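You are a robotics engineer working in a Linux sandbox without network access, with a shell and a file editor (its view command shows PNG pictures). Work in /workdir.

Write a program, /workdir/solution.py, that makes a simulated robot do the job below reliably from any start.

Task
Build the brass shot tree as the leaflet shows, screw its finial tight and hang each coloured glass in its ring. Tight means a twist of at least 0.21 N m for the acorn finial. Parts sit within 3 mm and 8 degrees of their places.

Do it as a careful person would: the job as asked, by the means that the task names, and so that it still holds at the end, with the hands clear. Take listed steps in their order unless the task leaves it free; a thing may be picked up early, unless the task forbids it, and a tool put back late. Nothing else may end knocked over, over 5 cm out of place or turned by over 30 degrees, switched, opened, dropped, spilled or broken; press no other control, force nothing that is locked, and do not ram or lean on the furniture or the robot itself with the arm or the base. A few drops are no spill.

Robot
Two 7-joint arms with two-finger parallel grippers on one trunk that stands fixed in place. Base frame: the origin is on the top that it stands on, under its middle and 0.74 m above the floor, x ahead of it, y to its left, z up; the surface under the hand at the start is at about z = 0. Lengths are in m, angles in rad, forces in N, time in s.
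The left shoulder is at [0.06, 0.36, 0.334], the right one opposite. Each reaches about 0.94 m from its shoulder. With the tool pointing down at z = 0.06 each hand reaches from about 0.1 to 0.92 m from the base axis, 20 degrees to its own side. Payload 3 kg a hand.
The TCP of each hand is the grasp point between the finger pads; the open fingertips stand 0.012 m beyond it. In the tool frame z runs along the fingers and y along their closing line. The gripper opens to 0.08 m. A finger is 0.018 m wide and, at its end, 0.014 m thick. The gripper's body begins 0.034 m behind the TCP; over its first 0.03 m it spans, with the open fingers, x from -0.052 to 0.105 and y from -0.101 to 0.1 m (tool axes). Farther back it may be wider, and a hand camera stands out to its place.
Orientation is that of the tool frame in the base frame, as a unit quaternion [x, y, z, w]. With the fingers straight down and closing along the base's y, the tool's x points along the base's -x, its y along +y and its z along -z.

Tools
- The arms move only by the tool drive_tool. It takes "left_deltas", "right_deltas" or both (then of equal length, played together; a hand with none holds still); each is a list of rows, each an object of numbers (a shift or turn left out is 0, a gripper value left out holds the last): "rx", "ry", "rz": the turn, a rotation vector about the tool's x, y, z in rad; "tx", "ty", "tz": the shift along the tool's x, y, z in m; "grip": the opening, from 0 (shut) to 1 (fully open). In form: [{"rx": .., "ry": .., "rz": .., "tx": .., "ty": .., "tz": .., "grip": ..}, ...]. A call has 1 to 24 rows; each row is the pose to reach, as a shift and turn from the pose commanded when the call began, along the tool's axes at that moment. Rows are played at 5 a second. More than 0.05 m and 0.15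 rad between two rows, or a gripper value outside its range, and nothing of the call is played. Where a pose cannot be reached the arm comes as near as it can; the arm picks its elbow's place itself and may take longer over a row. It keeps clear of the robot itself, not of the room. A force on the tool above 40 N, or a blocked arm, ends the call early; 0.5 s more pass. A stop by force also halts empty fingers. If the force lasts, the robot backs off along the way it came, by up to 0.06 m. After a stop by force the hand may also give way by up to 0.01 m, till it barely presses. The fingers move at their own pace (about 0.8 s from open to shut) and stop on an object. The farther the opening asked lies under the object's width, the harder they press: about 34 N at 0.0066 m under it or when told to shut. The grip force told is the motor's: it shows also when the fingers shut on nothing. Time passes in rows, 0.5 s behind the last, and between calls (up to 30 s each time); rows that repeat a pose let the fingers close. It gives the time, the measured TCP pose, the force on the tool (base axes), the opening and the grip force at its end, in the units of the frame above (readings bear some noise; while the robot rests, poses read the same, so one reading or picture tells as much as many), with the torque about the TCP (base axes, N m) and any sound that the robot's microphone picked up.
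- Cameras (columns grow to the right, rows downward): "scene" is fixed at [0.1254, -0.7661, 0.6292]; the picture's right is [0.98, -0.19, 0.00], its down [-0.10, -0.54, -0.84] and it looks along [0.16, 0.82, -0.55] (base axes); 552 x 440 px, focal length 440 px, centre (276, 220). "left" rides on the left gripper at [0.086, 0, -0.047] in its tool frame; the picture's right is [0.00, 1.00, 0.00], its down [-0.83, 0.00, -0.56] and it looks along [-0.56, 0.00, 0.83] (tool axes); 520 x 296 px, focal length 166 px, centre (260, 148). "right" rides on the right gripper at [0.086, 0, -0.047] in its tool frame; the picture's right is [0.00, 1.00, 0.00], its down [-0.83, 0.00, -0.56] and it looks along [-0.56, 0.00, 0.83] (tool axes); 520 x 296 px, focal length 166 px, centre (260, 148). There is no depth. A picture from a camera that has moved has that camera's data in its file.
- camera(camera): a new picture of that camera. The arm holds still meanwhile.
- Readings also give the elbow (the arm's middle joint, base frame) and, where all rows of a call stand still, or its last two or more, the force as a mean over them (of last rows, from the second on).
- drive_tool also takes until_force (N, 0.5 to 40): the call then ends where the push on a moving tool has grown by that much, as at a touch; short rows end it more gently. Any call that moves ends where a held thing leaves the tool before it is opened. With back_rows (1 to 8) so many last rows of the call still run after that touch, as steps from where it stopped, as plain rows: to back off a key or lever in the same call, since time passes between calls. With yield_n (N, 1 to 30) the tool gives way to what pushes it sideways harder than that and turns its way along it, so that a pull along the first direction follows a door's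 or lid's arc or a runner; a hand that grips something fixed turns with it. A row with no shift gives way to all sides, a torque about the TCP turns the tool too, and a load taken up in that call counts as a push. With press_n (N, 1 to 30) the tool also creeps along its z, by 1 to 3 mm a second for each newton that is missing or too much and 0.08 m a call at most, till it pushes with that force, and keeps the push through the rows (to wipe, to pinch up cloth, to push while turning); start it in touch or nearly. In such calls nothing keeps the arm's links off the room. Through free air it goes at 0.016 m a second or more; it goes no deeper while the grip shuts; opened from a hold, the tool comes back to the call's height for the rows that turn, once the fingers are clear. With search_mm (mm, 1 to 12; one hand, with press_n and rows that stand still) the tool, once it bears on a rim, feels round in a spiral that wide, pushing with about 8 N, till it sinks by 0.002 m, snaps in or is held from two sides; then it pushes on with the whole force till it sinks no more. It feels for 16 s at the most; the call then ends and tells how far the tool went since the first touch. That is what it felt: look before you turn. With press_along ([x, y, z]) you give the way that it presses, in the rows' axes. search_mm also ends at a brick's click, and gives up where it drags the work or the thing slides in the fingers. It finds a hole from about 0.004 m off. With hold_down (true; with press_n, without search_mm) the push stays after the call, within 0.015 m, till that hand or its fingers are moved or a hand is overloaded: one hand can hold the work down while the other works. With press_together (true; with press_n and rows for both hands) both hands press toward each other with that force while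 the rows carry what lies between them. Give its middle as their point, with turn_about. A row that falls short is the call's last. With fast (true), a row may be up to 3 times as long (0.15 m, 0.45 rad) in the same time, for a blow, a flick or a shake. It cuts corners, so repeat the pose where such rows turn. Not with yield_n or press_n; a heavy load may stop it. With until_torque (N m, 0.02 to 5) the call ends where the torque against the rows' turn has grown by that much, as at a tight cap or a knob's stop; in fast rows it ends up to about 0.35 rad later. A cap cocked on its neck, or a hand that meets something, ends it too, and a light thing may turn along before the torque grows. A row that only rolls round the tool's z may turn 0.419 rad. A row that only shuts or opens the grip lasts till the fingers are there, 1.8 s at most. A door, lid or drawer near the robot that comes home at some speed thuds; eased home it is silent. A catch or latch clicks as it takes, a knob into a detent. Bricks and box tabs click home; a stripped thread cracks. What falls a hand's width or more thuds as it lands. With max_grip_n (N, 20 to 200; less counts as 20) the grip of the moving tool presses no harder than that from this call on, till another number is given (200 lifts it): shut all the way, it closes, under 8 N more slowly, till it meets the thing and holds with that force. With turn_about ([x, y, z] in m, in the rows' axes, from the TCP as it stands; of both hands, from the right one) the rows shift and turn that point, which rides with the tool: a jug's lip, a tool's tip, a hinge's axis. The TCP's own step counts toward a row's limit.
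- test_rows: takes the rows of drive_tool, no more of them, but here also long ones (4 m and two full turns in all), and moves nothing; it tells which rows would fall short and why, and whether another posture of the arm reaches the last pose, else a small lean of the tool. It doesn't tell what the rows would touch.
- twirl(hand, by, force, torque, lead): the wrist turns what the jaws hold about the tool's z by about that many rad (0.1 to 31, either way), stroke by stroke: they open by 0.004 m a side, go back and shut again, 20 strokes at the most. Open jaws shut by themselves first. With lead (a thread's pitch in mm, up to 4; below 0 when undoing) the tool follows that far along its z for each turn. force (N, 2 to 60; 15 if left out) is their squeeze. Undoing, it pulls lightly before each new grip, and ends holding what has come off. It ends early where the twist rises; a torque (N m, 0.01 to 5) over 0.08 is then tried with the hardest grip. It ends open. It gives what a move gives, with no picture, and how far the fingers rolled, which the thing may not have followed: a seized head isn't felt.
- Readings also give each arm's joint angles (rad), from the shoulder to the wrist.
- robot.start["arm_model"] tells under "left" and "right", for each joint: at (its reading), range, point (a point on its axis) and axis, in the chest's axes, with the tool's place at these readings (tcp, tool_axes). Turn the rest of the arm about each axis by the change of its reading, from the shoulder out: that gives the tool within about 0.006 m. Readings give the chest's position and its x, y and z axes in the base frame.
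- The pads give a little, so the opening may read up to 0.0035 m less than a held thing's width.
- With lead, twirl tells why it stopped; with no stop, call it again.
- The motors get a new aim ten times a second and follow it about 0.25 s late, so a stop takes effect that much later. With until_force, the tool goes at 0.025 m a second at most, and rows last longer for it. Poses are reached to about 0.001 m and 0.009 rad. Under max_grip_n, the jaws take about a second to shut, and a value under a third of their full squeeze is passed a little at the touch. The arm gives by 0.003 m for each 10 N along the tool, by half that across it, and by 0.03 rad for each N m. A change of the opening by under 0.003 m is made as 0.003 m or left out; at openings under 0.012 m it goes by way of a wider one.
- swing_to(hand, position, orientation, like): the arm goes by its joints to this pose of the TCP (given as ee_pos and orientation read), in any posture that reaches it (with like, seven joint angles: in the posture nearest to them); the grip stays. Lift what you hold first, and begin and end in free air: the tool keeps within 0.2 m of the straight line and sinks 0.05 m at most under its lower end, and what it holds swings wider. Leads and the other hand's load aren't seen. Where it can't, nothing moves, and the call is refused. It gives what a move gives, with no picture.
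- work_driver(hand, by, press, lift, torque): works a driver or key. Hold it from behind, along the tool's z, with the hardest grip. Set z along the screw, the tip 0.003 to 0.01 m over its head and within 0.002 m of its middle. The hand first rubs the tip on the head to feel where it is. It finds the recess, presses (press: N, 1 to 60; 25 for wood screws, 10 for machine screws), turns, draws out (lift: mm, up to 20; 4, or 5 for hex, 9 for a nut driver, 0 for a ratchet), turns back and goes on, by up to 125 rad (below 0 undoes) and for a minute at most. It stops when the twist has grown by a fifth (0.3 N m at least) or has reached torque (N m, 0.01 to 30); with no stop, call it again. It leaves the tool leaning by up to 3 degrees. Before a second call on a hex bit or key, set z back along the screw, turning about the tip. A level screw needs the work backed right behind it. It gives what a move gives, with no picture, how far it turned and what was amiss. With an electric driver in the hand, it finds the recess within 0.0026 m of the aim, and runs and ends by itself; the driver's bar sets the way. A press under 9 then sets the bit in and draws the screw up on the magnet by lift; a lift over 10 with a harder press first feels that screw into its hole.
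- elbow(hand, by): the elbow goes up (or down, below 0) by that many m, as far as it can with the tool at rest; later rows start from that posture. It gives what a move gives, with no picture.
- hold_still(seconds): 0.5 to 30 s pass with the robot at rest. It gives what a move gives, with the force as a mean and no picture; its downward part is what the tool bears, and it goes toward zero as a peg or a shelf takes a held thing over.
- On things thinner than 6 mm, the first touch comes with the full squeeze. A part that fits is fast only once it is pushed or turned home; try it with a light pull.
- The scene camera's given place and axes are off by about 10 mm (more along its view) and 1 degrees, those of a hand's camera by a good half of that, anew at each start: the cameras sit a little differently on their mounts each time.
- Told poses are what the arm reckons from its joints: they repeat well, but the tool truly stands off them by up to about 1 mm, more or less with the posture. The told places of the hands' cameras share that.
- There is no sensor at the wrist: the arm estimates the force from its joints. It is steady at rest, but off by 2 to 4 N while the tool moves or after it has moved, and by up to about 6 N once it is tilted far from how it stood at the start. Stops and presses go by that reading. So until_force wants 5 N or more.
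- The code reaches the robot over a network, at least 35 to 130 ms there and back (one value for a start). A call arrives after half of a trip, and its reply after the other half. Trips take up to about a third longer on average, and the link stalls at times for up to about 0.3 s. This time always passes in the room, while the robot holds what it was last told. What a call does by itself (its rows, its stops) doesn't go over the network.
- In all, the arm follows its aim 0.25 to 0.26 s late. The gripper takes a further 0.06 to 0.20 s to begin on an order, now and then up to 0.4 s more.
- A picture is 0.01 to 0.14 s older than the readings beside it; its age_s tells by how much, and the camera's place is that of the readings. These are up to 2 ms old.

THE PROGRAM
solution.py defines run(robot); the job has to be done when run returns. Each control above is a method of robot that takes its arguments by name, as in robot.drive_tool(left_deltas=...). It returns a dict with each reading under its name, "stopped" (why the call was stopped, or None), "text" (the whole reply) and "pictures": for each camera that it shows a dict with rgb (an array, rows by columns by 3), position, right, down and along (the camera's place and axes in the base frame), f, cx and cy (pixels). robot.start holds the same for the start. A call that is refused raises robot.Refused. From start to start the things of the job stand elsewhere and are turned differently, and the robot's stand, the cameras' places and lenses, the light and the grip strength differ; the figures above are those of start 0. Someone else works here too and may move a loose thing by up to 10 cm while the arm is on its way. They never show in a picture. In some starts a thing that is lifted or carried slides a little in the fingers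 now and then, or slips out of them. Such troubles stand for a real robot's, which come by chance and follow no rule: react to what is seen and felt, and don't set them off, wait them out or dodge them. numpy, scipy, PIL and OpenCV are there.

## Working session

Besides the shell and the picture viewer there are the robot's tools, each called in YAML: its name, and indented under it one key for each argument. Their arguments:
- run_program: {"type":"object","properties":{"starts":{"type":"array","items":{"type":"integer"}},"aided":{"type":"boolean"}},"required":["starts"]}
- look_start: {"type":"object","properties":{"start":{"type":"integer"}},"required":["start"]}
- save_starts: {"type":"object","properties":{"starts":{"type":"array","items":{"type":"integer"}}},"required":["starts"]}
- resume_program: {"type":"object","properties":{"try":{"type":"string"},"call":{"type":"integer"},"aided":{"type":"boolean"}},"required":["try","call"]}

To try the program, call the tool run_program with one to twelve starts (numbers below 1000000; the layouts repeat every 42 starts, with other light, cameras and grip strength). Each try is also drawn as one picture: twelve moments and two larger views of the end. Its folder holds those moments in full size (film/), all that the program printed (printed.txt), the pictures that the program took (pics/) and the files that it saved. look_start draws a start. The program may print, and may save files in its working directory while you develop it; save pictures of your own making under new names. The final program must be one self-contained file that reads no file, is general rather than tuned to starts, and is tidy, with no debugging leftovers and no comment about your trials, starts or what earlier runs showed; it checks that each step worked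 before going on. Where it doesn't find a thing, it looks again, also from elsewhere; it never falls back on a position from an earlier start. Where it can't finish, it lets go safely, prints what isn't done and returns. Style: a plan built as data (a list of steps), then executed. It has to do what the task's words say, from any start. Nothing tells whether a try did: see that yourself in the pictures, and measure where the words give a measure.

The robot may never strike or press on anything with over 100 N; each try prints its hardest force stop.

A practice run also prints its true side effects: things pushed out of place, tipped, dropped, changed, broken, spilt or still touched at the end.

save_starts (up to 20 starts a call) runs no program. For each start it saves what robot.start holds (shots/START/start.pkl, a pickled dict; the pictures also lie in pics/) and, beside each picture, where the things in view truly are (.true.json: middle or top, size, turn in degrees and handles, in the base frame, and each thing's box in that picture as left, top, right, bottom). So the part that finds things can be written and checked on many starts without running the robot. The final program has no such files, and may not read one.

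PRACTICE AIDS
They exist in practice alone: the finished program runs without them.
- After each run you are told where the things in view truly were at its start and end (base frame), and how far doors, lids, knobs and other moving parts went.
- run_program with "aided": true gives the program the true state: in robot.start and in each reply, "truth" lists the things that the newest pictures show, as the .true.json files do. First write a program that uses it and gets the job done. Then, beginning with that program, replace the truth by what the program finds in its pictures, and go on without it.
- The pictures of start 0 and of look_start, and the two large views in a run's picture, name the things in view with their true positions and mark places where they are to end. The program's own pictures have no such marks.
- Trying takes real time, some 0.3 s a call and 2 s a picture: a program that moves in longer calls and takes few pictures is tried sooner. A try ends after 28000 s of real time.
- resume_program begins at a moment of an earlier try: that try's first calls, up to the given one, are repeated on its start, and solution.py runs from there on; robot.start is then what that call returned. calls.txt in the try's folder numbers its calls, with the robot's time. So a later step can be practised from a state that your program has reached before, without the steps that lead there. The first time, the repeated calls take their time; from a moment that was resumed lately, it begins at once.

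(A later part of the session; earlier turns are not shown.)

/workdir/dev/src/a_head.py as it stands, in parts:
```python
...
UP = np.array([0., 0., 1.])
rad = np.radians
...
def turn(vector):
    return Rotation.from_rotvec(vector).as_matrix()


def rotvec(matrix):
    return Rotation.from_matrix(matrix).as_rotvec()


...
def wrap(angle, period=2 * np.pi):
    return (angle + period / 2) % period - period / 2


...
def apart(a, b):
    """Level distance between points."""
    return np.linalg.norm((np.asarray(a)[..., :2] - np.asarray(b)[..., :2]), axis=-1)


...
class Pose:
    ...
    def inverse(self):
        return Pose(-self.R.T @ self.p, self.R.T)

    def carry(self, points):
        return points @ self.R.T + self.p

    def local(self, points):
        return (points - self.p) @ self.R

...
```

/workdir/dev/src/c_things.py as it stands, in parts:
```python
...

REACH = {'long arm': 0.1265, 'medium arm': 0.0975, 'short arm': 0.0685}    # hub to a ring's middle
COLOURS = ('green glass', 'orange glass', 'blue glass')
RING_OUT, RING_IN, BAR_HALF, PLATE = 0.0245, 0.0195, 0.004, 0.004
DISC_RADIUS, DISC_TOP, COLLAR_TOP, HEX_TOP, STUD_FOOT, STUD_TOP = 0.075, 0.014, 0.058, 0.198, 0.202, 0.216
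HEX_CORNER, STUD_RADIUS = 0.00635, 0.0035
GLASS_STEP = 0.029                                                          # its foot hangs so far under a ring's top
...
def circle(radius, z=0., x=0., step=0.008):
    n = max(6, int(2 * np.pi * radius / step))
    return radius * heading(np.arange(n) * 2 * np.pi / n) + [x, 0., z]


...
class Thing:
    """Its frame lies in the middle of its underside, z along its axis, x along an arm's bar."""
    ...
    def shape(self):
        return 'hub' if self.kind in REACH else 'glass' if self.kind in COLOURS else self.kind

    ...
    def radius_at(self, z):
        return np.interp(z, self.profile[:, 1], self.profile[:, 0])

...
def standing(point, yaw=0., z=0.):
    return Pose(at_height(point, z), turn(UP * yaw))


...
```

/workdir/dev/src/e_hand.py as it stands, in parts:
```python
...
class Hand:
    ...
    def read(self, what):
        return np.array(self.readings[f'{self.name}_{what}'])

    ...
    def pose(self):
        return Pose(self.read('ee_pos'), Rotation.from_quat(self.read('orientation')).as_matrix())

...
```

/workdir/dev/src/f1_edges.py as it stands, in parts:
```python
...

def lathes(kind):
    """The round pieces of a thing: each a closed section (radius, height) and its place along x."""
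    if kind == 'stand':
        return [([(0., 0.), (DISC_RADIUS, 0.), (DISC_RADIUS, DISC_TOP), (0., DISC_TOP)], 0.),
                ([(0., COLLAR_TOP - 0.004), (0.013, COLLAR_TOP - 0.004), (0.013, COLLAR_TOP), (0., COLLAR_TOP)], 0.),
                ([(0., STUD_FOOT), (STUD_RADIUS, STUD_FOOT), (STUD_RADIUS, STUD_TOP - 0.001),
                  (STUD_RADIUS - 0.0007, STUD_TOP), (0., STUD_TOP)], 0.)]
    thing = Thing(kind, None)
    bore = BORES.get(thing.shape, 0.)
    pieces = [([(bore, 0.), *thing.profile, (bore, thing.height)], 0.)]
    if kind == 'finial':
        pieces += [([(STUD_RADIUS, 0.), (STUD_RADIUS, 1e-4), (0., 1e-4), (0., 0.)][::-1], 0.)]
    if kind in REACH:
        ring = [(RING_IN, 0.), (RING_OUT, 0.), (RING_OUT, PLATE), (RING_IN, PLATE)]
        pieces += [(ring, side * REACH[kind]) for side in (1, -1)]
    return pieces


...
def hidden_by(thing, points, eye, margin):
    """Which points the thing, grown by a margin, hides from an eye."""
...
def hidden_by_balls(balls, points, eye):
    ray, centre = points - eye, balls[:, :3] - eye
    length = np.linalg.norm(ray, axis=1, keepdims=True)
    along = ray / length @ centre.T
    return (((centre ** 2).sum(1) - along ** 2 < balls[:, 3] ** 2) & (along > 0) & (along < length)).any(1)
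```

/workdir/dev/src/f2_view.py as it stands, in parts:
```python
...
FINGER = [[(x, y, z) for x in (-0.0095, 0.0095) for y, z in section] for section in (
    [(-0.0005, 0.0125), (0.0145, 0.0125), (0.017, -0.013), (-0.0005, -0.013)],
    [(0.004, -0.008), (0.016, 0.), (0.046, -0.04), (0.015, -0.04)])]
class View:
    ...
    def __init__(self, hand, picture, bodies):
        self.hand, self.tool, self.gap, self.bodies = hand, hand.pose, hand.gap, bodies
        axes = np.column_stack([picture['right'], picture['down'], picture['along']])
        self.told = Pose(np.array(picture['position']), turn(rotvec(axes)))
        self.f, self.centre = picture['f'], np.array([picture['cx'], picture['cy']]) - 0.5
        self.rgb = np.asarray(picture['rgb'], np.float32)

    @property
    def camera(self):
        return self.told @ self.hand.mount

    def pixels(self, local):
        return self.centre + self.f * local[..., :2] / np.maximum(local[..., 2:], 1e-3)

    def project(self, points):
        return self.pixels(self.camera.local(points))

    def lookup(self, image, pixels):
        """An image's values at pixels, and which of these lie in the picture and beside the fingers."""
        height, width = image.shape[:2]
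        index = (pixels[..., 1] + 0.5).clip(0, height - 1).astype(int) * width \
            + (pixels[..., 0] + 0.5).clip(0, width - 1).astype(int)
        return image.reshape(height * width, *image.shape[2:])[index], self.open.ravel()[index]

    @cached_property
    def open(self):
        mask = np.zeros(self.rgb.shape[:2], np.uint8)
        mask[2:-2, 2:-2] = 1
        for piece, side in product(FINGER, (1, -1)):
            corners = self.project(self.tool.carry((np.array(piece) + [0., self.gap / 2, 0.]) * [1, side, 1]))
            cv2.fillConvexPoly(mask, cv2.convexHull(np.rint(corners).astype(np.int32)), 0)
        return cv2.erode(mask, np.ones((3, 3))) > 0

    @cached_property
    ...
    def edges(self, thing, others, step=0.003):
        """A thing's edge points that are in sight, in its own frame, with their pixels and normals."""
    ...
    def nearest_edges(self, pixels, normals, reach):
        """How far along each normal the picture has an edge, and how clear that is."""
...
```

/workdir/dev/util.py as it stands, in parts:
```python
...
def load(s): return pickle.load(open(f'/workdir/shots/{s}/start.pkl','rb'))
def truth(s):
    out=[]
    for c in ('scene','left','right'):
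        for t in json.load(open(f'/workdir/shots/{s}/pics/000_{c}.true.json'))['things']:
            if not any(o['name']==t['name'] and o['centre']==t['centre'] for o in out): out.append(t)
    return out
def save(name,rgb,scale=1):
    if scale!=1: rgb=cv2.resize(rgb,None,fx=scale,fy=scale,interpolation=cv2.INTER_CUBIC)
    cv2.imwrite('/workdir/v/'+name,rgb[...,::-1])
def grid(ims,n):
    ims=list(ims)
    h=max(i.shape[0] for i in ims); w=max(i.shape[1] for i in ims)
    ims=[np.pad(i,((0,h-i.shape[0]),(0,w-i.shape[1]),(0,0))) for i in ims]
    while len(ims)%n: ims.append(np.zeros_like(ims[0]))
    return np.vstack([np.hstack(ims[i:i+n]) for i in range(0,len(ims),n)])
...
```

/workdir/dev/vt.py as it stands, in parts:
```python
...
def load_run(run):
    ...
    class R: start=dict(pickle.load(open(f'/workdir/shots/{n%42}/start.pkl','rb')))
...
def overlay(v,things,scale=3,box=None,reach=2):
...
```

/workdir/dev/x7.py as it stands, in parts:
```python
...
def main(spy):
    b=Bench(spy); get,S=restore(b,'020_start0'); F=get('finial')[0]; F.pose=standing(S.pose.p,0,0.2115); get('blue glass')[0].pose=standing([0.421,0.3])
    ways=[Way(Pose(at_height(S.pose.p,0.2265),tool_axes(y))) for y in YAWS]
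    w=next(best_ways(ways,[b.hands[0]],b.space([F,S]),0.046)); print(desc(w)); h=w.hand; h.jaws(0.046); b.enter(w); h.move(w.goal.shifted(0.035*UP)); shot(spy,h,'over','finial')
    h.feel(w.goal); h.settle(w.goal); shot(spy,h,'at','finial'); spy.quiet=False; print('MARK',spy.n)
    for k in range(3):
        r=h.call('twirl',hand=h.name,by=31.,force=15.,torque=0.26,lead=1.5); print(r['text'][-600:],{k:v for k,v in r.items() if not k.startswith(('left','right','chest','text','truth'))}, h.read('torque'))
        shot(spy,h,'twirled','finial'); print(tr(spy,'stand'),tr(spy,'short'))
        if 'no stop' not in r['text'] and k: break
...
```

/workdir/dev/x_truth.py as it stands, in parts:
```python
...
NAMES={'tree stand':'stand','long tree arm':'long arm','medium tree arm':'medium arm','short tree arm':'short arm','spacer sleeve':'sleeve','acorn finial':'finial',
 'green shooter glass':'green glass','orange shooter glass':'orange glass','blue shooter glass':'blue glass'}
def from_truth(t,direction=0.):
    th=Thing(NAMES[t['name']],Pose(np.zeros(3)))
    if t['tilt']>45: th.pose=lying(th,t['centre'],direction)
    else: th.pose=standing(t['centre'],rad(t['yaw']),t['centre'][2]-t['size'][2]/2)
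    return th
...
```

View /workdir/v/a.png

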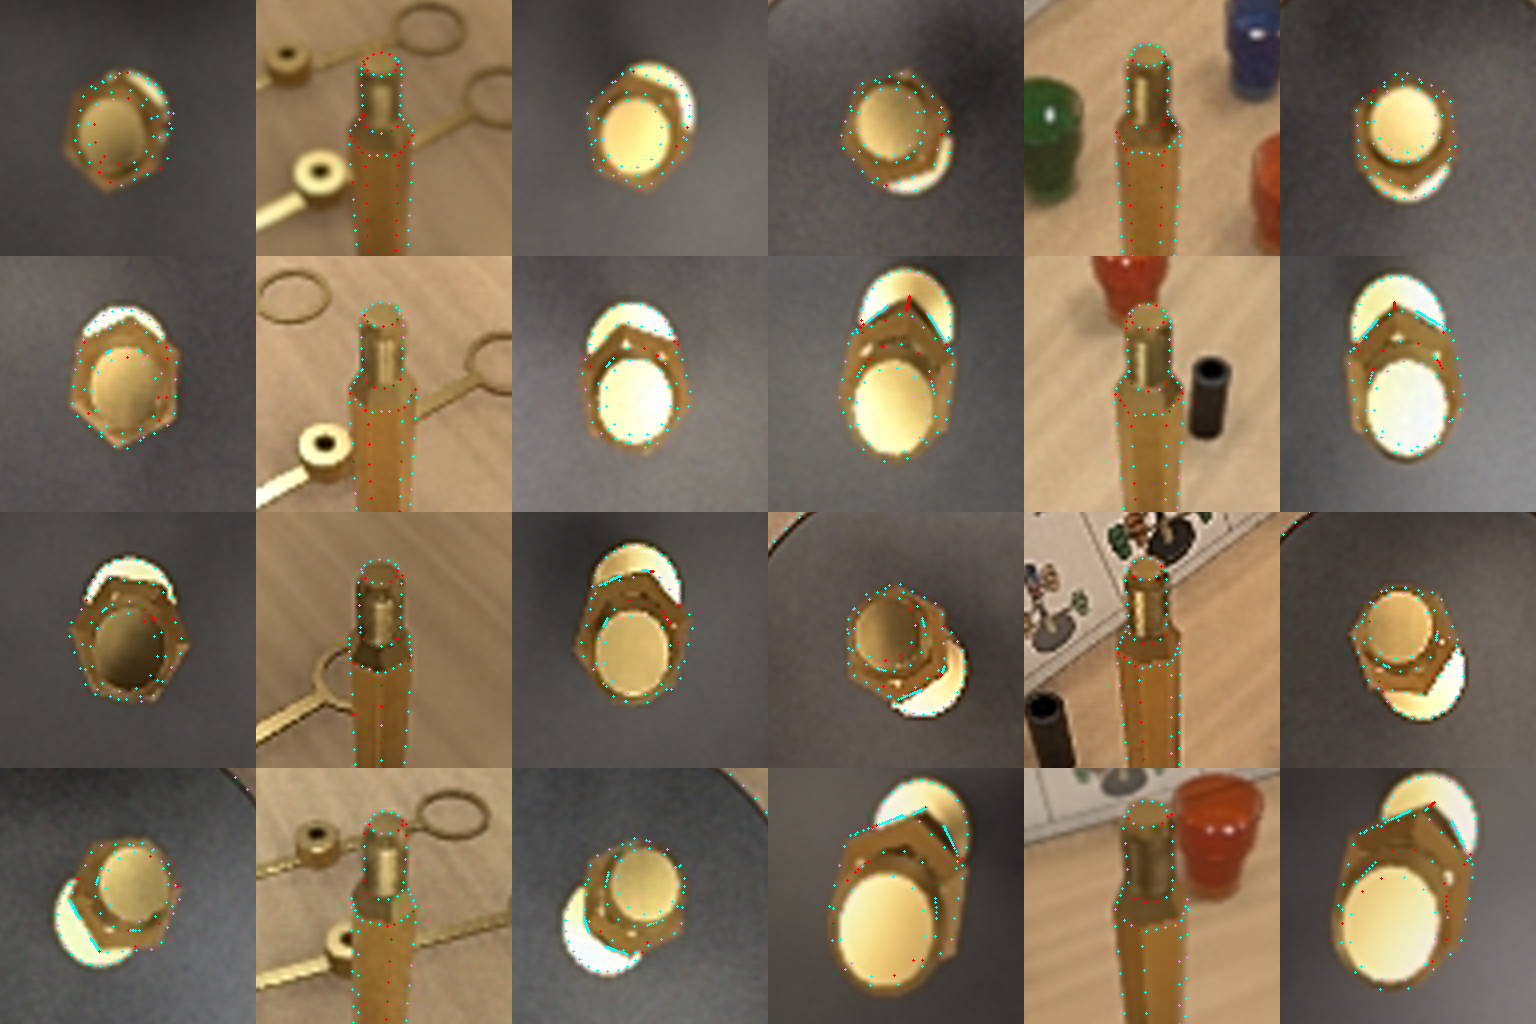

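```bash
cd /workdir/dev; cat > src/f3_fit.py <<'E'


# -------------------------------------------------------------------- fitting

ON_TABLE = np.array([0.01, 0.01, 0., 0., 0., 0.15])      # spreads: shifts along three axes, turns about them
MOUNT = np.array([0.005, 0.005, 0.01, 0.012, 0.012, 0.012])
POSTURE = np.array([5e-4, 5e-4, 5e-4, 7e-4, 7e-4, 7e-4])


def nudge(x):
    return Pose(x[:3], turn(x[3:]))


def evidence(view, thing, others, reach):
    """A thing's edge points, what a shift of each does in pixels, how far off each lies, and its weight."""
    points, pixels, normals = view.edges(thing, others)
    offsets, clarity = view.nearest_edges(pixels, normals, reach)
    points, camera = thing.pose.carry(points), view.camera
    scale = view.f / camera.local(points)[:, 2:]
    pulls = scale * np.column_stack([normals, -((pixels - view.centre) * normals).sum(1) / view.f]) @ camera.R.T
    return points, pulls, offsets, 3 * clarity * (clarity > 0.3) * np.minimum(1, 0.0012 * scale[:, 0])


def leverage(frame, points, pulls):
    return np.hstack([pulls @ frame.R, np.cross(points - frame.p, pulls) @ frame.R])


def best_step(J, offsets, weights, x, reach):
    """A least-squares step, in units of the spreads, that gives little weight to stray edges."""
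    step = np.zeros(len(x))
    for scale in reach * np.array([1., 0.5, 0.35, 0.35]):
        weighted = J.T * weights / (1 + ((offsets - J @ step) / scale) ** 2)
        step = np.linalg.solve(weighted @ J + np.eye(len(x)), weighted @ offsets - x)
    return step


def fit(thing, views, others, spread=ON_TABLE, frame=None, reaches=(3, 2, 1.5, 1.5)):
    """The thing where its edges lie best on the pictures'; it moves along a frame's axes."""
    frame = frame or Pose(thing.pose.p)
    rest, x = frame.inverse() @ thing.pose, np.zeros(6)
    for reach in reaches:
        points, pulls, offsets, weights = map(np.concatenate, zip(*(evidence(v, thing, others, reach) for v in views)))
        x += best_step(leverage(frame, points, pulls) * spread, offsets, weights, x, reach)
        thing = replace(thing, pose=frame @ nudge(x * spread) @ rest)
    return thing


def support(thing, views, others):
    """The share of a thing's edges in sight that the pictures show, and the number of these."""
    found = [view.nearest_edges(*view.edges(thing, others)[1:], 1.5) for view in views]
    offsets, clarity = map(np.concatenate, zip(*found))
    return (np.minimum(clarity / 0.5, 1) / (1 + (offsets / 1.1) ** 4)).sum() / (len(offsets) + 3), len(offsets)


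def calibrate(stand, views, reaches, below=np.inf):
    """Fits the stand's place, the cameras' mounts and each picture's own small error together."""
    hands = list(dict.fromkeys(view.hand for view in views))
    for reach in reaches:
        x = np.concatenate([np.zeros(6), *(np.r_[h.mount.p, rotvec(h.mount.R)] / MOUNT for h in hands),
                            *(view.error for view in views)])
        rows = []
        for k, view in enumerate(views):
            points, pulls, offsets, weights = evidence(view, stand, [], reach)
            J = np.zeros((len(points), len(x) // 6, 6))
            J[:, 0] = leverage(stand.pose, points, pulls) * ON_TABLE
            J[:, 1 + hands.index(view.hand)] = -leverage(view.camera, points, pulls) * MOUNT
            J[:, 1 + len(hands) + k] = -leverage(view.camera, points, pulls) * POSTURE
            rows.append((J.reshape(-1, len(x)), offsets, weights * (points[:, 2] < below)))
        x = (x + best_step(*map(np.concatenate, zip(*rows)), x, reach)).reshape(-1, 6)
        stand.pose = stand.pose @ nudge(x[0] * ON_TABLE)
        for hand, mount in zip(hands, x[1:]):
            hand.mount = nudge(mount * MOUNT)
        for view, error in zip(views, x[1 + len(hands):]):
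            view.settle(error)


def table_colour(views):
    points = np.stack(np.meshgrid(np.arange(0.15, 0.5, 0.01), np.arange(-0.3, 0.45, 0.01), [0.]), -1).reshape(-1, 3)
    samples = (view.lookup(view.rgb, view.project(points)) for view in views)
    return np.median(np.concatenate([colour[seen] for colour, seen in samples]), 0)
E
python3 - <<'E'
s=open('/workdir/dev/src/f2_view.py').read()
s=s.replace('''        self.rgb = np.asarray(picture['rgb'], np.float32)

    @property
    def camera(self):
        return self.told @ self.hand.mount
''','''        self.rgb = np.asarray(picture['rgb'], np.float32)
        self.settle(np.zeros(6))

    def settle(self, error):
        """Works out where the camera stood, and which pixels the fingers leave open."""
        self.error, self.camera = error, self.told @ self.hand.mount @ nudge(error * POSTURE)
        mask = np.zeros(self.rgb.shape[:2], np.uint8)
        mask[1:-1, 1:-1] = 1
        for piece, side in product(FINGER, (1, -1)):
            corners = self.project(self.tool.carry((np.array(piece) + [0., self.gap / 2, 0.]) * [1, side, 1]))
            cv2.fillConvexPoly(mask, cv2.convexHull(np.rint(corners).astype(np.int32)), 0)
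        self.open = cv2.erode(mask, np.ones((3, 3))) > 0
''')
a=s.index("    @cached_property\n    def open"); e=s.index("    @cached_property\n    def tint")
s=s[:a]+s[e:]
open('/workdir/dev/src/f2_view.py','w').write(s)
E
cat >> vt.py <<'E'
def dims(pairs,reach=1.5):
    """pairs: (view, thing, others) -> radial/axial residual per edge group, mm"""
    G={}
    for v,t,o in pairs:
        P,g,d,w=evidence(v,t,o,reach); L=t.pose.local(P); g=g@t.pose.R
        c=np.zeros_like(L)
        if t.kind in REACH:
            R_=REACH[t.kind]; ring=np.abs(L[:,0])>R_-RING_OUT-0.001; c[ring,0]=np.sign(L[ring,0])*R_; bar=~ring&(np.abs(L[:,0])>0.0155); c[bar,0]=L[bar,0]
        r=(L-c)*[1,1,0]; n=np.linalg.norm(r,axis=1)
        for k in range(len(L)):
            key=(round(n[k]*1e3,1),round(L[k,2]*1e3,1))
            if t.kind=='stand' and 5.4<key[0]<6.4: key=(6.0,198.0 if key[1]>197.9 else 130.)
            G.setdefault(key,[]).append((g[k]@r[k]/n[k]*1e-3,g[k,2]*1e-3,d[k],w[k]))
    for key in sorted(G,key=lambda k:k[::-1]):
        a=np.array(G[key]); x=best_step(a[:,:2]*0.7,a[:,2],a[:,3],np.zeros(2),reach)*0.7
        if len(a)>15: print(key,len(a),'hit %.2f'%(a[:,3]>0).mean(),'dr %.2f dz %.2f'%tuple(x))
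E
cat > /tmp/q.py <<'E'
exec(open('/workdir/dev/vt.py').read())
ims=[]; pairs=[]
for run in ('017_start0','017_start7','017_start11','017_start34'):
    b,V=load_run(run); T=pickle.load(open(f'../runs/{run}/truth.pkl','rb')); S=from_truth([t for t in T if t['name']=='tree stand'][0]); print(run,S.pose.p,np.degrees(S.yaw)); y0=S.yaw
    for h in b.hands: h.table_colour=table_colour([v for v in V if v.hand is h])
    t=time.time(); calibrate(S,V,(10,8,6,3,2),0.02); S.pose=standing(S.pose.p,y0+0.15); calibrate(S,V,(4,3,2,2,1.5,1.5,1.5))
    print(time.time()-t,S.pose.p*1e3,'%.1f'%np.degrees(S.yaw),*[np.r_[h.mount.p*1e3,np.degrees(rotvec(h.mount.R))].round(2) for h in b.hands],np.array([v.error for v in V]).std(0),support(S,V,[]))
    ims+=[overlay(V[i],[S],4,(S.pose.p+0.2*UP,32)) for i in (4,5,6,11,12,13)]; pairs+=[(v,S,[]) for v in V if v.tag!='survey']
dims(pairs)
E
python3 /tmp/q.py
```

```text
017_start0 [0.285 0.044 0.   ] -88.0
0.8618552684783936 [285.638  43.651   0.   ] -88.6 [-0.59 -4.19  0.87  0.33 -0.24 -0.9 ] [-1.76  3.27 -2.61  0.05  0.06  0.2 ] [0.565 0.656 0.306 0.271 0.382 0.192] (np.float64(0.8105153208161255), 2919)
017_start7 [ 0.287 -0.028  0.   ] -92.0
0.8122432231903076 [287.356 -28.173   0.   ] -90.7 [-0.31  4.77  8.29 -0.68  0.43  0.18] [-0.23  3.19  3.19 -0.02  0.42  0.41] [0.416 0.385 0.372 0.267 0.236 0.148] (np.float64(0.8224397228928605), 3059)
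017_start11 [0.365 0.036 0.   ] 176.0
0.8547253608703613 [365.43   35.782   0.   ] 176.9 [-3.79 -6.3  -0.03 -0.15 -0.43  0.5 ] [-0.51  3.33  5.17  0.08  0.16 -0.41] [0.445 0.537 0.421 0.248 0.417 0.251] (np.float64(0.8530257616105242), 3036)
017_start34 [0.314 0.228 0.   ] -99.0
0.7987534999847412 [313.506 228.282   0.   ] -98.7 [-3.02 -1.2  18.66  0.03  0.69  0.43] [ 5.07 -5.82  1.29  0.23 -0.15  0.11] [0.391 0.502 0.358 0.217 0.424 0.195] (np.float64(0.8337642411625222), 2775)
(np.float64(75.0), np.float64(0.0)) 80 hit 1.00 dr -0.22 dz 0.11
(np.float64(75.0), np.float64(14.0)) 1593 hit 0.99 dr 0.08 dz -0.48
(np.float64(13.0), np.float64(54.0)) 98 hit 1.00 dr -0.15 dz 0.76
(np.float64(13.0), np.float64(55.0)) 16 hit 1.00 dr 0.28 dz 0.00
(np.float64(13.0), np.float64(57.0)) 16 hit 1.00 dr 0.30 dz 0.00
(np.float64(13.0), np.float64(58.0)) 440 hit 0.90 dr 0.39 dz -0.41
(np.float64(6.4), np.float64(73.2)) 36 hit 0.86 dr -0.20 dz 0.00
(np.float64(6.4), np.float64(79.6)) 36 hit 0.83 dr -0.25 dz 0.00
(np.float64(6.4), np.float64(86.0)) 36 hit 0.58 dr -0.19 dz 0.00
(np.float64(6.4), np.float64(92.4)) 36 hit 0.78 dr -0.22 dz 0.00
(np.float64(6.4), np.float64(98.8)) 36 hit 0.78 dr -0.22 dz -0.00
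(np.float64(6.4), np.float64(105.2)) 36 hit 0.81 dr -0.18 dz -0.00
(np.float64(6.4), np.float64(111.6)) 36 hit 0.81 dr -0.20 dz -0.00
(np.float64(6.4), np.float64(118.0)) 36 hit 0.83 dr -0.18 dz -0.00
(np.float64(6.4), np.float64(124.4)) 36 hit 0.81 dr -0.18 dz 0.00
(6.0, 130.0) 320 hit 0.73 dr -0.06 dz 0.00
(np.float64(6.4), np.float64(130.8)) 36 hit 0.86 dr -0.16 dz 0.00
(np.float64(6.4), np.float64(137.2)) 36 hit 0.81 dr -0.13 dz 0.00
(np.float64(6.4), np.float64(143.6)) 36 hit 0.78 dr -0.10 dz -0.00
(np.float64(6.4), np.float64(150.0)) 36 hit 0.75 dr -0.06 dz -0.00
(np.float64(6.4), np.float64(156.4)) 36 hit 0.86 dr -0.04 dz 0.00
(np.float64(6.4), np.float64(162.8)) 36 hit 0.83 dr -0.05 dz 0.00
(np.float64(6.4), np.float64(169.2)) 36 hit 0.86 dr -0.03 dz 0.00
(np.float64(6.4), np.float64(175.6)) 36 hit 0.81 dr -0.03 dz -0.00
(np.float64(6.4), np.float64(182.0)) 36 hit 0.78 dr 0.01 dz 0.00
(np.float64(6.4), np.float64(188.4)) 36 hit 0.83 dr 0.01 dz -0.00
(np.float64(6.4), np.float64(194.8)) 36 hit 0.78 dr -0.04 dz 0.00
(6.0, 198.0) 495 hit 0.88 dr 0.03 dz 0.57
(np.float64(3.5), np.float64(202.0)) 91 hit 0.58 dr 0.03 dz 0.76
(np.float64(3.5), np.float64(203.3)) 40 hit 0.78 dr -0.18 dz 0.00
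(np.float64(3.5), np.float64(205.9)) 40 hit 0.93 dr 0.01 dz -0.00
(np.float64(3.5), np.float64(208.5)) 40 hit 0.97 dr -0.16 dz 0.00
(np.float64(3.5), np.float64(211.1)) 40 hit 0.95 dr -0.19 dz -0.00
(np.float64(3.5), np.float64(213.7)) 40 hit 0.88 dr -0.22 dz -0.00
(np.float64(3.5), np.float64(215.0)) 169 hit 0.94 dr -0.28 dz 0.99
(np.float64(2.8), np.float64(216.0)) 288 hit 0.81 dr 0.24 dz -0.28
```

```bash
cd /workdir/dev; python3 - <<'E'
s=open('src/f1_edges.py').read()
a=s.index("        return [([(0., 0.), (DISC_RADIUS"); e=s.index("    thing = Thing(kind, None)")
s=s[:a]+'''        return [(cylinder(DISC_RADIUS, 0., DISC_TOP - 5e-4), 0.), (cylinder(0.0132, COLLAR_TOP - 0.003, COLLAR_TOP), 0.),
                (cylinder(STUD_RADIUS - 2e-4, STUD_FOOT, STUD_TOP - 2e-4), 0.)]
'''+s[e:]
s=s.replace('''def lathes(kind):''','''def cylinder(radius, low, high, bore=0.):
    return [(bore, low), (radius, low), (radius, high), (bore, high)]


def lathes(kind):''')
s=s.replace("[([(STUD_RADIUS, 0.), (STUD_RADIUS, 1e-4), (0., 1e-4), (0., 0.)][::-1], 0.)]","[(cylinder(0.0038, 0., 1e-4), 0.)]")
s=s.replace("""        ring = [(RING_IN, 0.), (RING_OUT, 0.), (RING_OUT, PLATE), (RING_IN, PLATE)]
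        pieces += [(ring, side""","""        pieces += [(cylinder(RING_OUT, 0., PLATE, RING_IN), side""")
open('src/f1_edges.py','w').write(s)
s=open('src/c_things.py').read()
s=s.replace("0.058, 0.198, 0.202, 0.216","0.058, 0.1985, 0.2025, 0.216").replace("0.00635, 0.0035","0.0063, 0.0035")
open('src/c_things.py','w').write(s)
E
cat >> vt.py <<'E'
DIRS={'017_start0':-35,'017_start7':92,'017_start11':90,'017_start34':120}
def prepared(run):
    b,V=load_run(run); T=pickle.load(open(f'/workdir/runs/{run}/truth.pkl','rb')); things=[from_truth(t,rad(DIRS.get(run,0))) for t in T if t['name'] in NAMES]; S=[t for t in things if t.kind=='stand'][0]
    for h in b.hands: h.table_colour=table_colour([v for v in V if v.hand is h])
    calibrate(S,V,(10,8,6,3,2),0.02); calibrate(S,V,(4,3,2,1.5,1.5)); return b,V,things,T
E
cat > /tmp/q.py <<'E'
exec(open('/workdir/dev/vt.py').read())
C={}; P={}
for run in DIRS:
    b,V,things,T=prepared(run); out=[]
    for t in things:
        o=[x for x in things if x is not t]
        pts=t.pose.carry(circle(0.05,0.014) if t.kind=='stand' else np.concatenate([circle(t.radius_at(z)*0.5,z) for z in np.array([0.25,0.5,0.75])*t.height]))
        for v in V:
            c,ok=v.lookup(v.tint,v.project(pts)); ok=ok&~hidden_by_balls(v.bodies,pts,v.camera.p)
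            for x in o: ok&=~hidden_by(x,pts,v.camera.p,0.002)
            C.setdefault(t.kind if t.shape!='hub' else 'hub',[]).append(c[ok])
        if t.kind!='stand':
            f=fit(t,V,o); out.append(f"{t.kind[:6]} {(f.middle-t.middle)[:2]*1e3} {np.degrees(wrap(f.yaw-t.yaw)):.0f} s{support(f,V,o)[0]:.2f}".replace('  ',' ')); P.setdefault(t.shape,[]).extend((v,f,o) for v in V if v.tag!='survey')
    print(run,*out,sep='; ')
    if run=='017_start7': save('a.png',grid([overlay(V[i],things,2) for i in (0,4,6,12)],2))
for k,c in C.items(): print(k,*[np.percentile(np.concatenate(c)[:,j],[5,25,50,75,95]).round(2) for j in range(3)])
E
python3 /tmp/q.py | sed 's/\(\.[0-9]\)[0-9][0-9]/\1/g'
```

```text
017_start0; long a [ 0.48 -0.1] -0 s0.84; sleeve [ 0.3 -1.1] -0 s0.76; green [1.1 0.2] -0 s0.71; green [0.1 0.4] 0 s0.78; medium [-0.5 -0.5] -0 s0.84; sleeve [ 0.1 -0.6] -0 s0.81; orange [ 0.56 -0.4] 0 s0.68; orange [0.8 0.3] -0 s0.78; short [-0.0 -0.1] 1 s0.80; blue g [ 0.8 -0.26 ] -0 s0.70; blue g [0.2 0.2] -0 s0.73; finial [ 0.1 -0.1] 4 s0.64
017_start7; long a [-0.2 0.2] -0 s0.86; sleeve [ 0.0 -0.6] 0 s0.85; green [-0.1 0.5] 0 s0.80; green [ 0.2 -0.0] -0 s0.77; medium [ 0.2 -0.2] 0 s0.86; sleeve [ 0.1 -0.35 ] 0 s0.86; orange [0.6 0.0] -0 s0.70; orange [-0.0 0.0] 0 s0.76; short [-0.3 -0.3] 0 s0.83; blue g [-0.0 0.6] 0 s0.72; blue g [-0.26  0.4] -0 s0.78; finial [ 0.7 -0.8] 6 s0.70
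017_start11; long a [0.7 0.0] 0 s0.88; sleeve [-0.1 0.1] -0 s0.89; green [-0.3 -0.2] 0 s0.79; green [-0.5 -0.1] 0 s0.83; medium [ 0.7 -0.4] 0 s0.86; sleeve [ 0.2 -0.5] 0 s0.89; orange [-0.1 0.0] -0 s0.71; orange [-0.23 -0.4] -0 s0.80; short [ 0.9 -0.1] 0 s0.84; blue g [0.3 0.1] 0 s0.82; blue g [ 0.2 -0.2] -0 s0.76; finial [-0.4 -0.0] -1 s0.74
017_start34; long a [-0.3 -0.0] 0 s0.84; sleeve [-0.3 -0.1] 0 s0.84; green [-0.0 -0.2] 0 s0.78; green [-0.1 -0.8] -0 s0.77; medium [-0.0 -0.2] -0 s0.83; sleeve [-0.6 -0.3] 0 s0.86; orange [-0.4 0.1] 0 s0.76; orange [ 0.06 -0.0] 0 s0.73; short [-0.68 -0.43] -0 s0.82; blue g [0.3 0.2] 0 s0.77; blue g [-0.29 -0.0] 0 s0.71; finial [ 0.2 -0.9] 1 s0.69
stand [-0.95 -0.77 -0.63 -0.46 -0.26] [-0.15 -0.14 -0.13 -0.12 -0.06] [-0.26 -0.25 -0.24 -0.22 -0.13]
hub [-1.03 -0.4  -0.12  0.24  0.52] [-0.17 -0.1  -0.01  0.05  0.17] [-0.21  0.08  0.18  0.29  0.54]
sleeve [-1.72 -1.38 -1.27 -1.13 -0.74] [-0.11 -0.03  0.01  0.04  0.07] [-0.23 -0.11 -0.01  0.03  0.09]
green glass [-1.13 -1.   -0.87 -0.74 -0.47] [-0.63 -0.47 -0.31 -0.25 -0.17] [0.04 0.2  0.24 0.28 0.38]
orange glass [-0.94 -0.83 -0.74 -0.62 -0.24] [0.19 0.4  0.57 0.64 0.75] [0.   0.23 0.3  0.44 0.66]
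blue glass [-0.92 -0.81 -0.72 -0.64 -0.4 ] [-0.42 -0.28 -0.17 -0.1  -0.06] [-0.65 -0.58 -0.52 -0.47 -0.32]
finial [-0.66 -0.44 -0.3  -0.03  0.28] [-0.1  -0.03  0.03  0.07  0.13] [-0.04  0.14  0.24  0.34  0.46]
```

View /workdir/v/a.png

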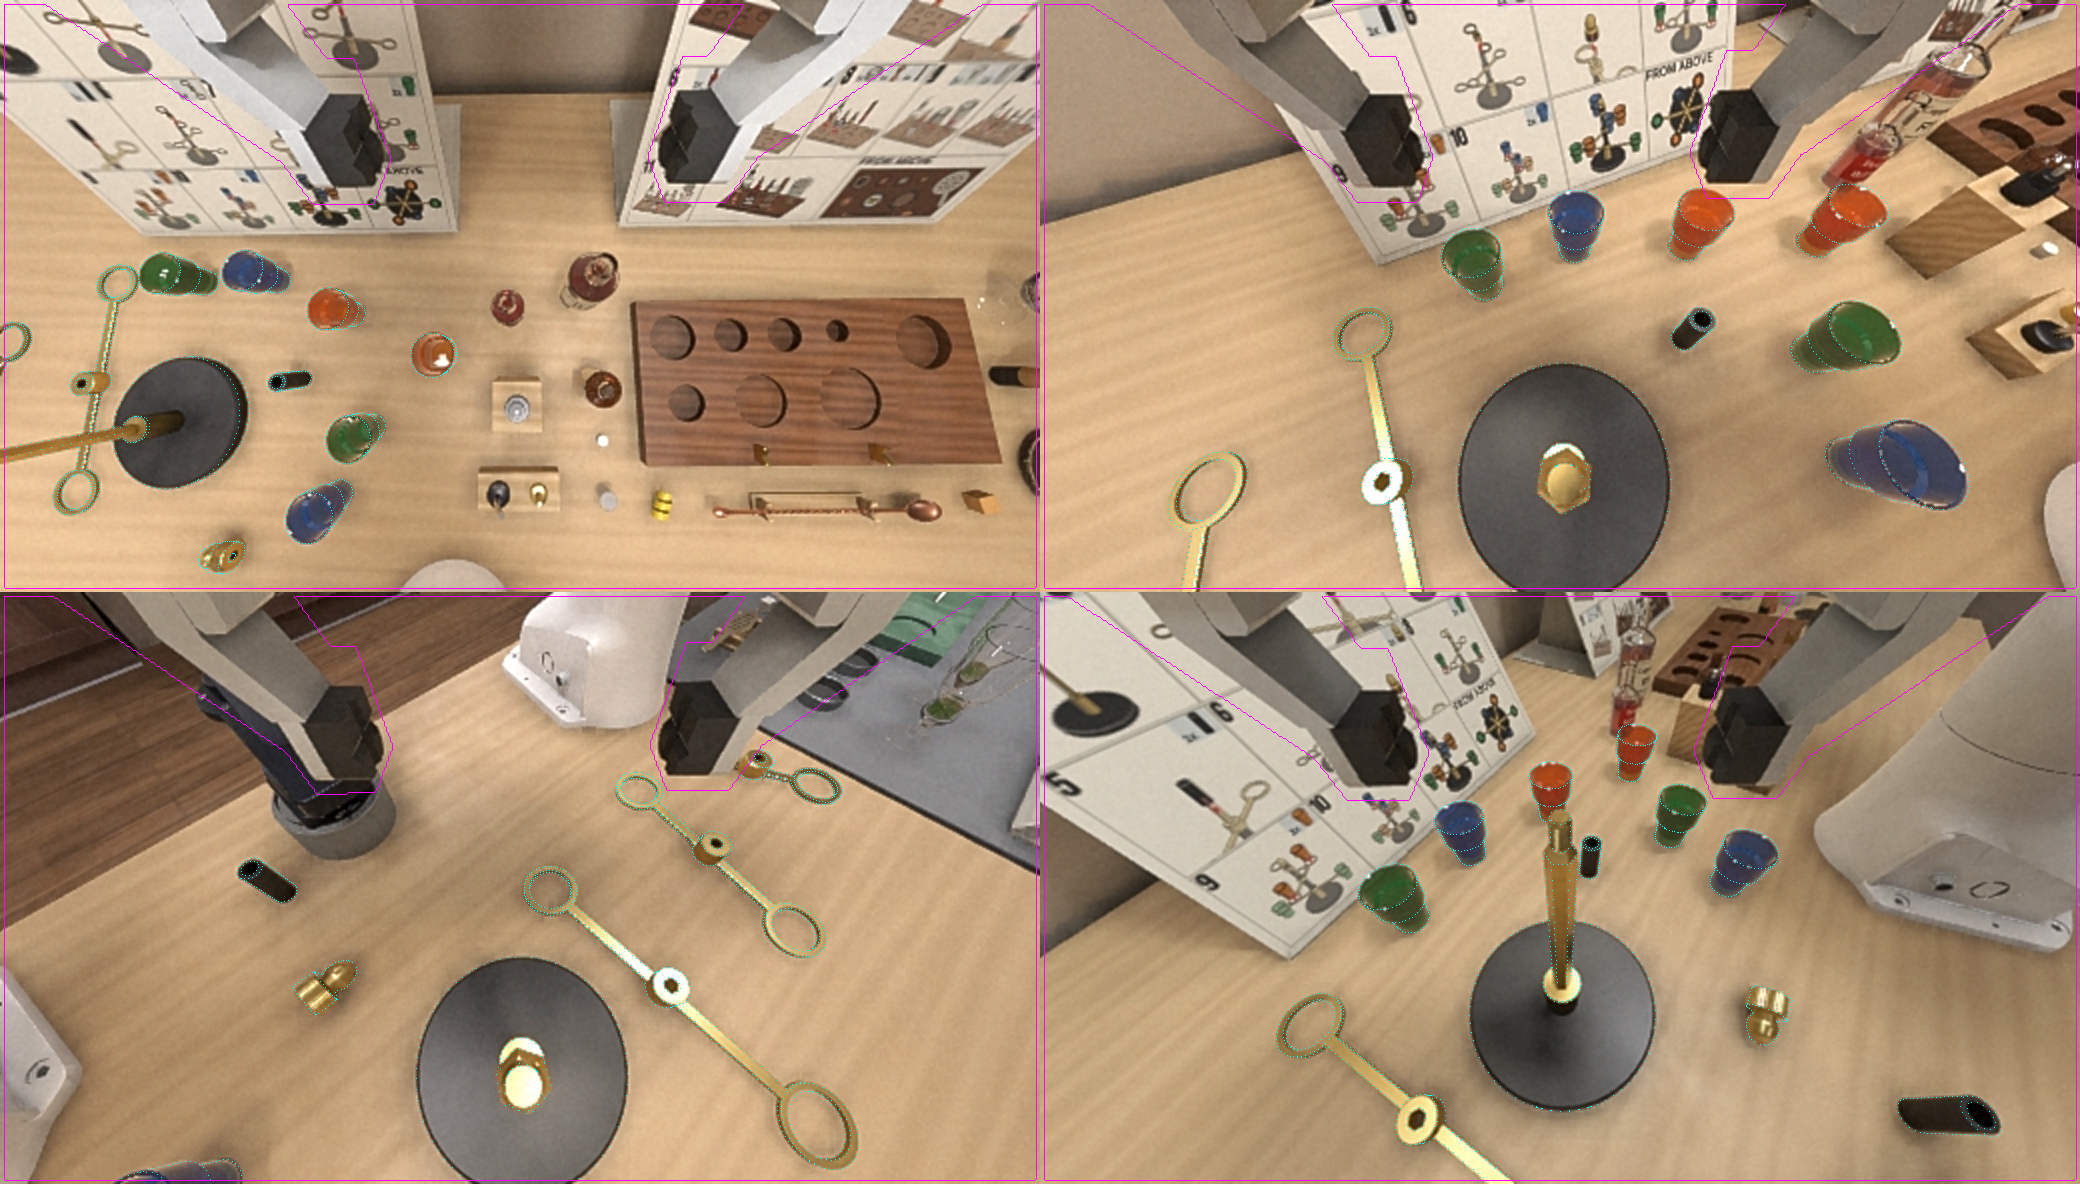

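```bash
cd /workdir/dev; sed -i 's/key=(round(n\[k\]\*1e3,1),round(L\[k,2\]\*1e3,1))/key=(round(float(n[k])*1e3,1),round(float(L[k,2])*1e3,1))/; s/if len(a)>15: print(key,len(a),.hit %.2f.%(a\[:,3\]>0).mean(),.dr %.2f dz %.2f.%tuple(x))/if len(a)>7: print(key,len(a),"h%.1f"%(a[:,3]>0).mean(),"%.2f %.2f"%tuple(x),end=" | ")/' vt.py; cat > /tmp/q.py <<'E'
exec(open('/workdir/dev/vt.py').read())
b,V,things,T=prepared('017_start0'); P={}; ims=[]
for run in ('019_start0','020_start0','024_start0'):
    b2,V2=load_run(run)
    for h,h2 in zip(b.hands,b2.hands): h2.mount,h2.table_colour=h.mount,h.table_colour
    for v in V2:
        v.settle(v.error); stage,kind=v.tag.split(' ',1)
        if stage not in ('hover','at'): continue
        c=[from_truth(t,rad(-38)) for t in v.truth if t['name'] in NAMES]; t=min([t for t in c if t.kind==kind],key=lambda t:apart(t.middle,v.tool.p))
        o=[x for x in c if x is not t]; f=fit(t,[v],o,reaches=(4,3,2,2,1.5,1.5)); print(v.tag,(f.middle-t.middle)[:2].round(4)*1e3,'%.2f'%support(f,[v],o)[0],end='; '); P.setdefault(t.shape,[]).append((v,f,o))
        if run!='019_start0' and kind not in('medium arm',): ims.append(overlay(v,[f],3,(f.middle,52)))
        for x in c:
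            if x.shape in('glass','finial') and x is not t and np.linalg.norm(x.middle-v.camera.p)<0.17 and len(v.edges(x,[y for y in c if y is not x])[0])>40:
                o=[y for y in c if y is not x]; f=fit(x,[v],o,reaches=(4,3,2,2,1.5,1.5)); P.setdefault(x.shape,[]).append((v,f,o))
                if x.shape=='finial' and run!='019_start0': ims.append(overlay(v,[f],3,(f.middle,52)))
for k,p in P.items(): print('\n',k); dims(p,2)
save('a.png',grid(ims,5))
E
python3 /tmp/q.py
```

```text
hover long arm [1.5 0.3] 0.74; at long arm [1.6 0.2] 0.68; hover sleeve [-0.1 -1.3] 0.88; at sleeve [-0.5 -1.1] 0.84; hover medium arm [-0.7 -0.5] 0.67; at medium arm [-0.4 -0. ] 0.59; hover sleeve [ 0.8 -0.6] 0.90; at sleeve [ 0.5 -0.2] 0.79; hover short arm [1.3 0.2] 0.73; at short arm [-0.3  0.7] 0.57; hover long arm [ 1.5 -0.1] 0.74; at long arm [ 1.5 -0. ] 0.64; hover sleeve [-0.2 -1.1] 0.87; at sleeve [-0.2 -1.4] 0.86; hover medium arm [-0.6 -0.3] 0.68; at medium arm [-0.4  0.4] 0.63; hover sleeve [ 0.4 -0.6] 0.89; at sleeve [ 0.5 -0.3] 0.82; hover short arm [ 0.2 -0.1] 0.77; at short arm [-0.6 -0.1] 0.61; hover blue glass [0.9 0.1] 0.75; at blue glass [ 0.1 -2.2] 0.62; hover finial [-1.1  0.4] 0.77; at finial [-0.8  0.2] 0.71; 
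 hub
(4.0, 0.0) 300 h1.0 -0.07 -0.68 | (14.0, 0.0) 118 h0.9 -0.40 -0.00 | (19.5, 0.0) 332 h0.9 0.39 -0.06 | (24.5, 0.0) 244 h0.9 -0.16 -0.72 | (14.0, 1.5) 24 h1.0 -0.13 -0.00 | (4.0, 4.0) 621 h0.9 0.37 -0.73 | (19.5, 4.0) 543 h0.9 0.32 -0.27 | (24.5, 4.0) 693 h0.8 0.37 -0.31 | (14.0, 4.5) 24 h0.9 -0.21 0.00 | (14.0, 7.5) 24 h1.0 -0.28 0.00 | (14.0, 10.5) 24 h1.0 -0.05 0.00 | (14.0, 13.5) 24 h0.9 -0.04 0.00 | (14.0, 16.5) 24 h1.0 -0.05 -0.00 | (6.2, 18.0) 144 h1.0 -0.50 -0.39 | (14.0, 18.0) 348 h0.9 -0.54 -0.43 | 
 sleeve
(10.0, 0.0) 72 h1.0 -0.40 -0.38 | (10.0, 1.4) 16 h1.0 -0.41 -0.00 | (10.0, 4.3) 16 h1.0 -0.37 -0.00 | (10.0, 7.2) 16 h1.0 -0.37 -0.00 | (10.0, 10.1) 16 h1.0 -0.36 -0.00 | (10.0, 12.9) 16 h1.0 -0.37 0.00 | (10.0, 15.8) 16 h1.0 -0.37 -0.00 | (10.0, 18.7) 16 h1.0 -0.33 0.00 | (10.0, 21.6) 16 h1.0 -0.37 -0.00 | (10.0, 24.4) 16 h1.0 -0.34 0.00 | (10.0, 27.3) 16 h1.0 -0.32 -0.00 | (10.0, 30.2) 16 h1.0 -0.35 0.00 | (10.0, 33.1) 16 h1.0 -0.30 0.00 | (10.0, 35.9) 16 h1.0 -0.30 0.00 | (10.0, 38.8) 16 h1.0 -0.29 0.00 | (10.0, 41.7) 16 h1.0 -0.30 -0.00 | (10.0, 44.6) 16 h1.0 -0.22 0.00 | (6.8, 46.0) 112 h1.0 -0.32 -0.06 | (10.0, 46.0) 160 h0.9 -0.20 -0.38 | 
 glass
(15.5, 0.0) 111 h0.9 0.46 0.94 | (15.6, 1.4) 16 h0.8 -0.17 0.02 | (15.9, 4.2) 16 h0.9 -0.17 0.02 | (16.1, 7.0) 16 h0.9 0.08 -0.01 | (16.4, 9.8) 16 h0.9 0.18 -0.02 | (16.6, 12.6) 16 h1.0 0.15 -0.01 | (16.9, 15.4) 12 h1.0 0.18 -0.02 | (17.1, 18.2) 12 h1.0 0.20 -0.02 | (17.4, 21.0) 12 h1.0 0.14 -0.01 | (19.0, 29.0) 8 h0.1 -0.22 0.22 | (21.0, 31.0) 8 h0.2 -0.17 0.17 | (22.0, 32.0) 161 h0.5 0.16 0.86 | (22.1, 33.4) 17 h1.0 0.04 -0.00 | (22.3, 36.3) 17 h1.0 0.08 -0.01 | (22.5, 39.2) 17 h1.0 -0.05 0.00 | (22.7, 42.1) 17 h0.8 -0.11 0.01 | (22.9, 45.0) 17 h0.9 -0.09 0.01 | (23.1, 47.9) 17 h0.9 -0.10 0.01 | (23.3,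 50.8) 17 h0.8 -0.17 0.01 | (23.5, 53.7) 15 h0.9 -0.15 0.01 | (23.7, 56.6) 14 h0.9 -0.00 0.00 | (23.8, 58.0) 342 h0.8 -0.17 -0.15 | 
 finial
(3.8, 0.0) 72 h0.7 0.10 -0.13 | (14.0, 0.0) 174 h0.6 -0.42 0.40 | (3.8, 0.1) 34 h0.7 0.12 -0.36 | (14.0, 1.3) 12 h0.4 -0.32 -0.00 | (14.0, 4.0) 12 h0.8 -0.14 0.00 | (14.0, 6.7) 12 h0.8 0.06 -0.00 | (14.0, 9.3) 12 h0.8 0.03 0.00 | (14.0, 12.0) 12 h0.8 0.16 -0.00 | (14.0, 14.7) 12 h0.8 0.10 -0.00 | (14.0, 16.0) 75 h0.6 -0.19 -0.08 | (13.0, 16.5) 8 h0.2 0.00 0.00 | (11.0, 17.5) 8 h0.1 -0.02 -0.03 | (9.0, 18.5) 8 h0.4 -0.20 -0.40 | (9.9, 22.7) 8 h1.0 -0.14 0.07 | (10.6, 25.0) 8 h1.0 0.04 -0.01 | (10.9, 27.0) 10 h0.9 0.37 -0.05 | (11.0, 28.0) 10 h1.0 0.05 0.16 | (10.8, 29.0) 10 h1.0 0.08 0.02 | (10.3, 31.0) 10 h1.0 0.10 0.02 | (9.8, 33.0) 8 h1.0 -0.07 -0.02 | (9.5, 34.0) 14 h1.0 -0.18 0.01 | (8.9, 34.8) 10 h1.0 0.02 0.01 | (6.6, 38.2) 10 h1.0 -0.29 -0.20 | (6.0, 39.0) 19 h0.6 -0.36 -0.43 | 
```

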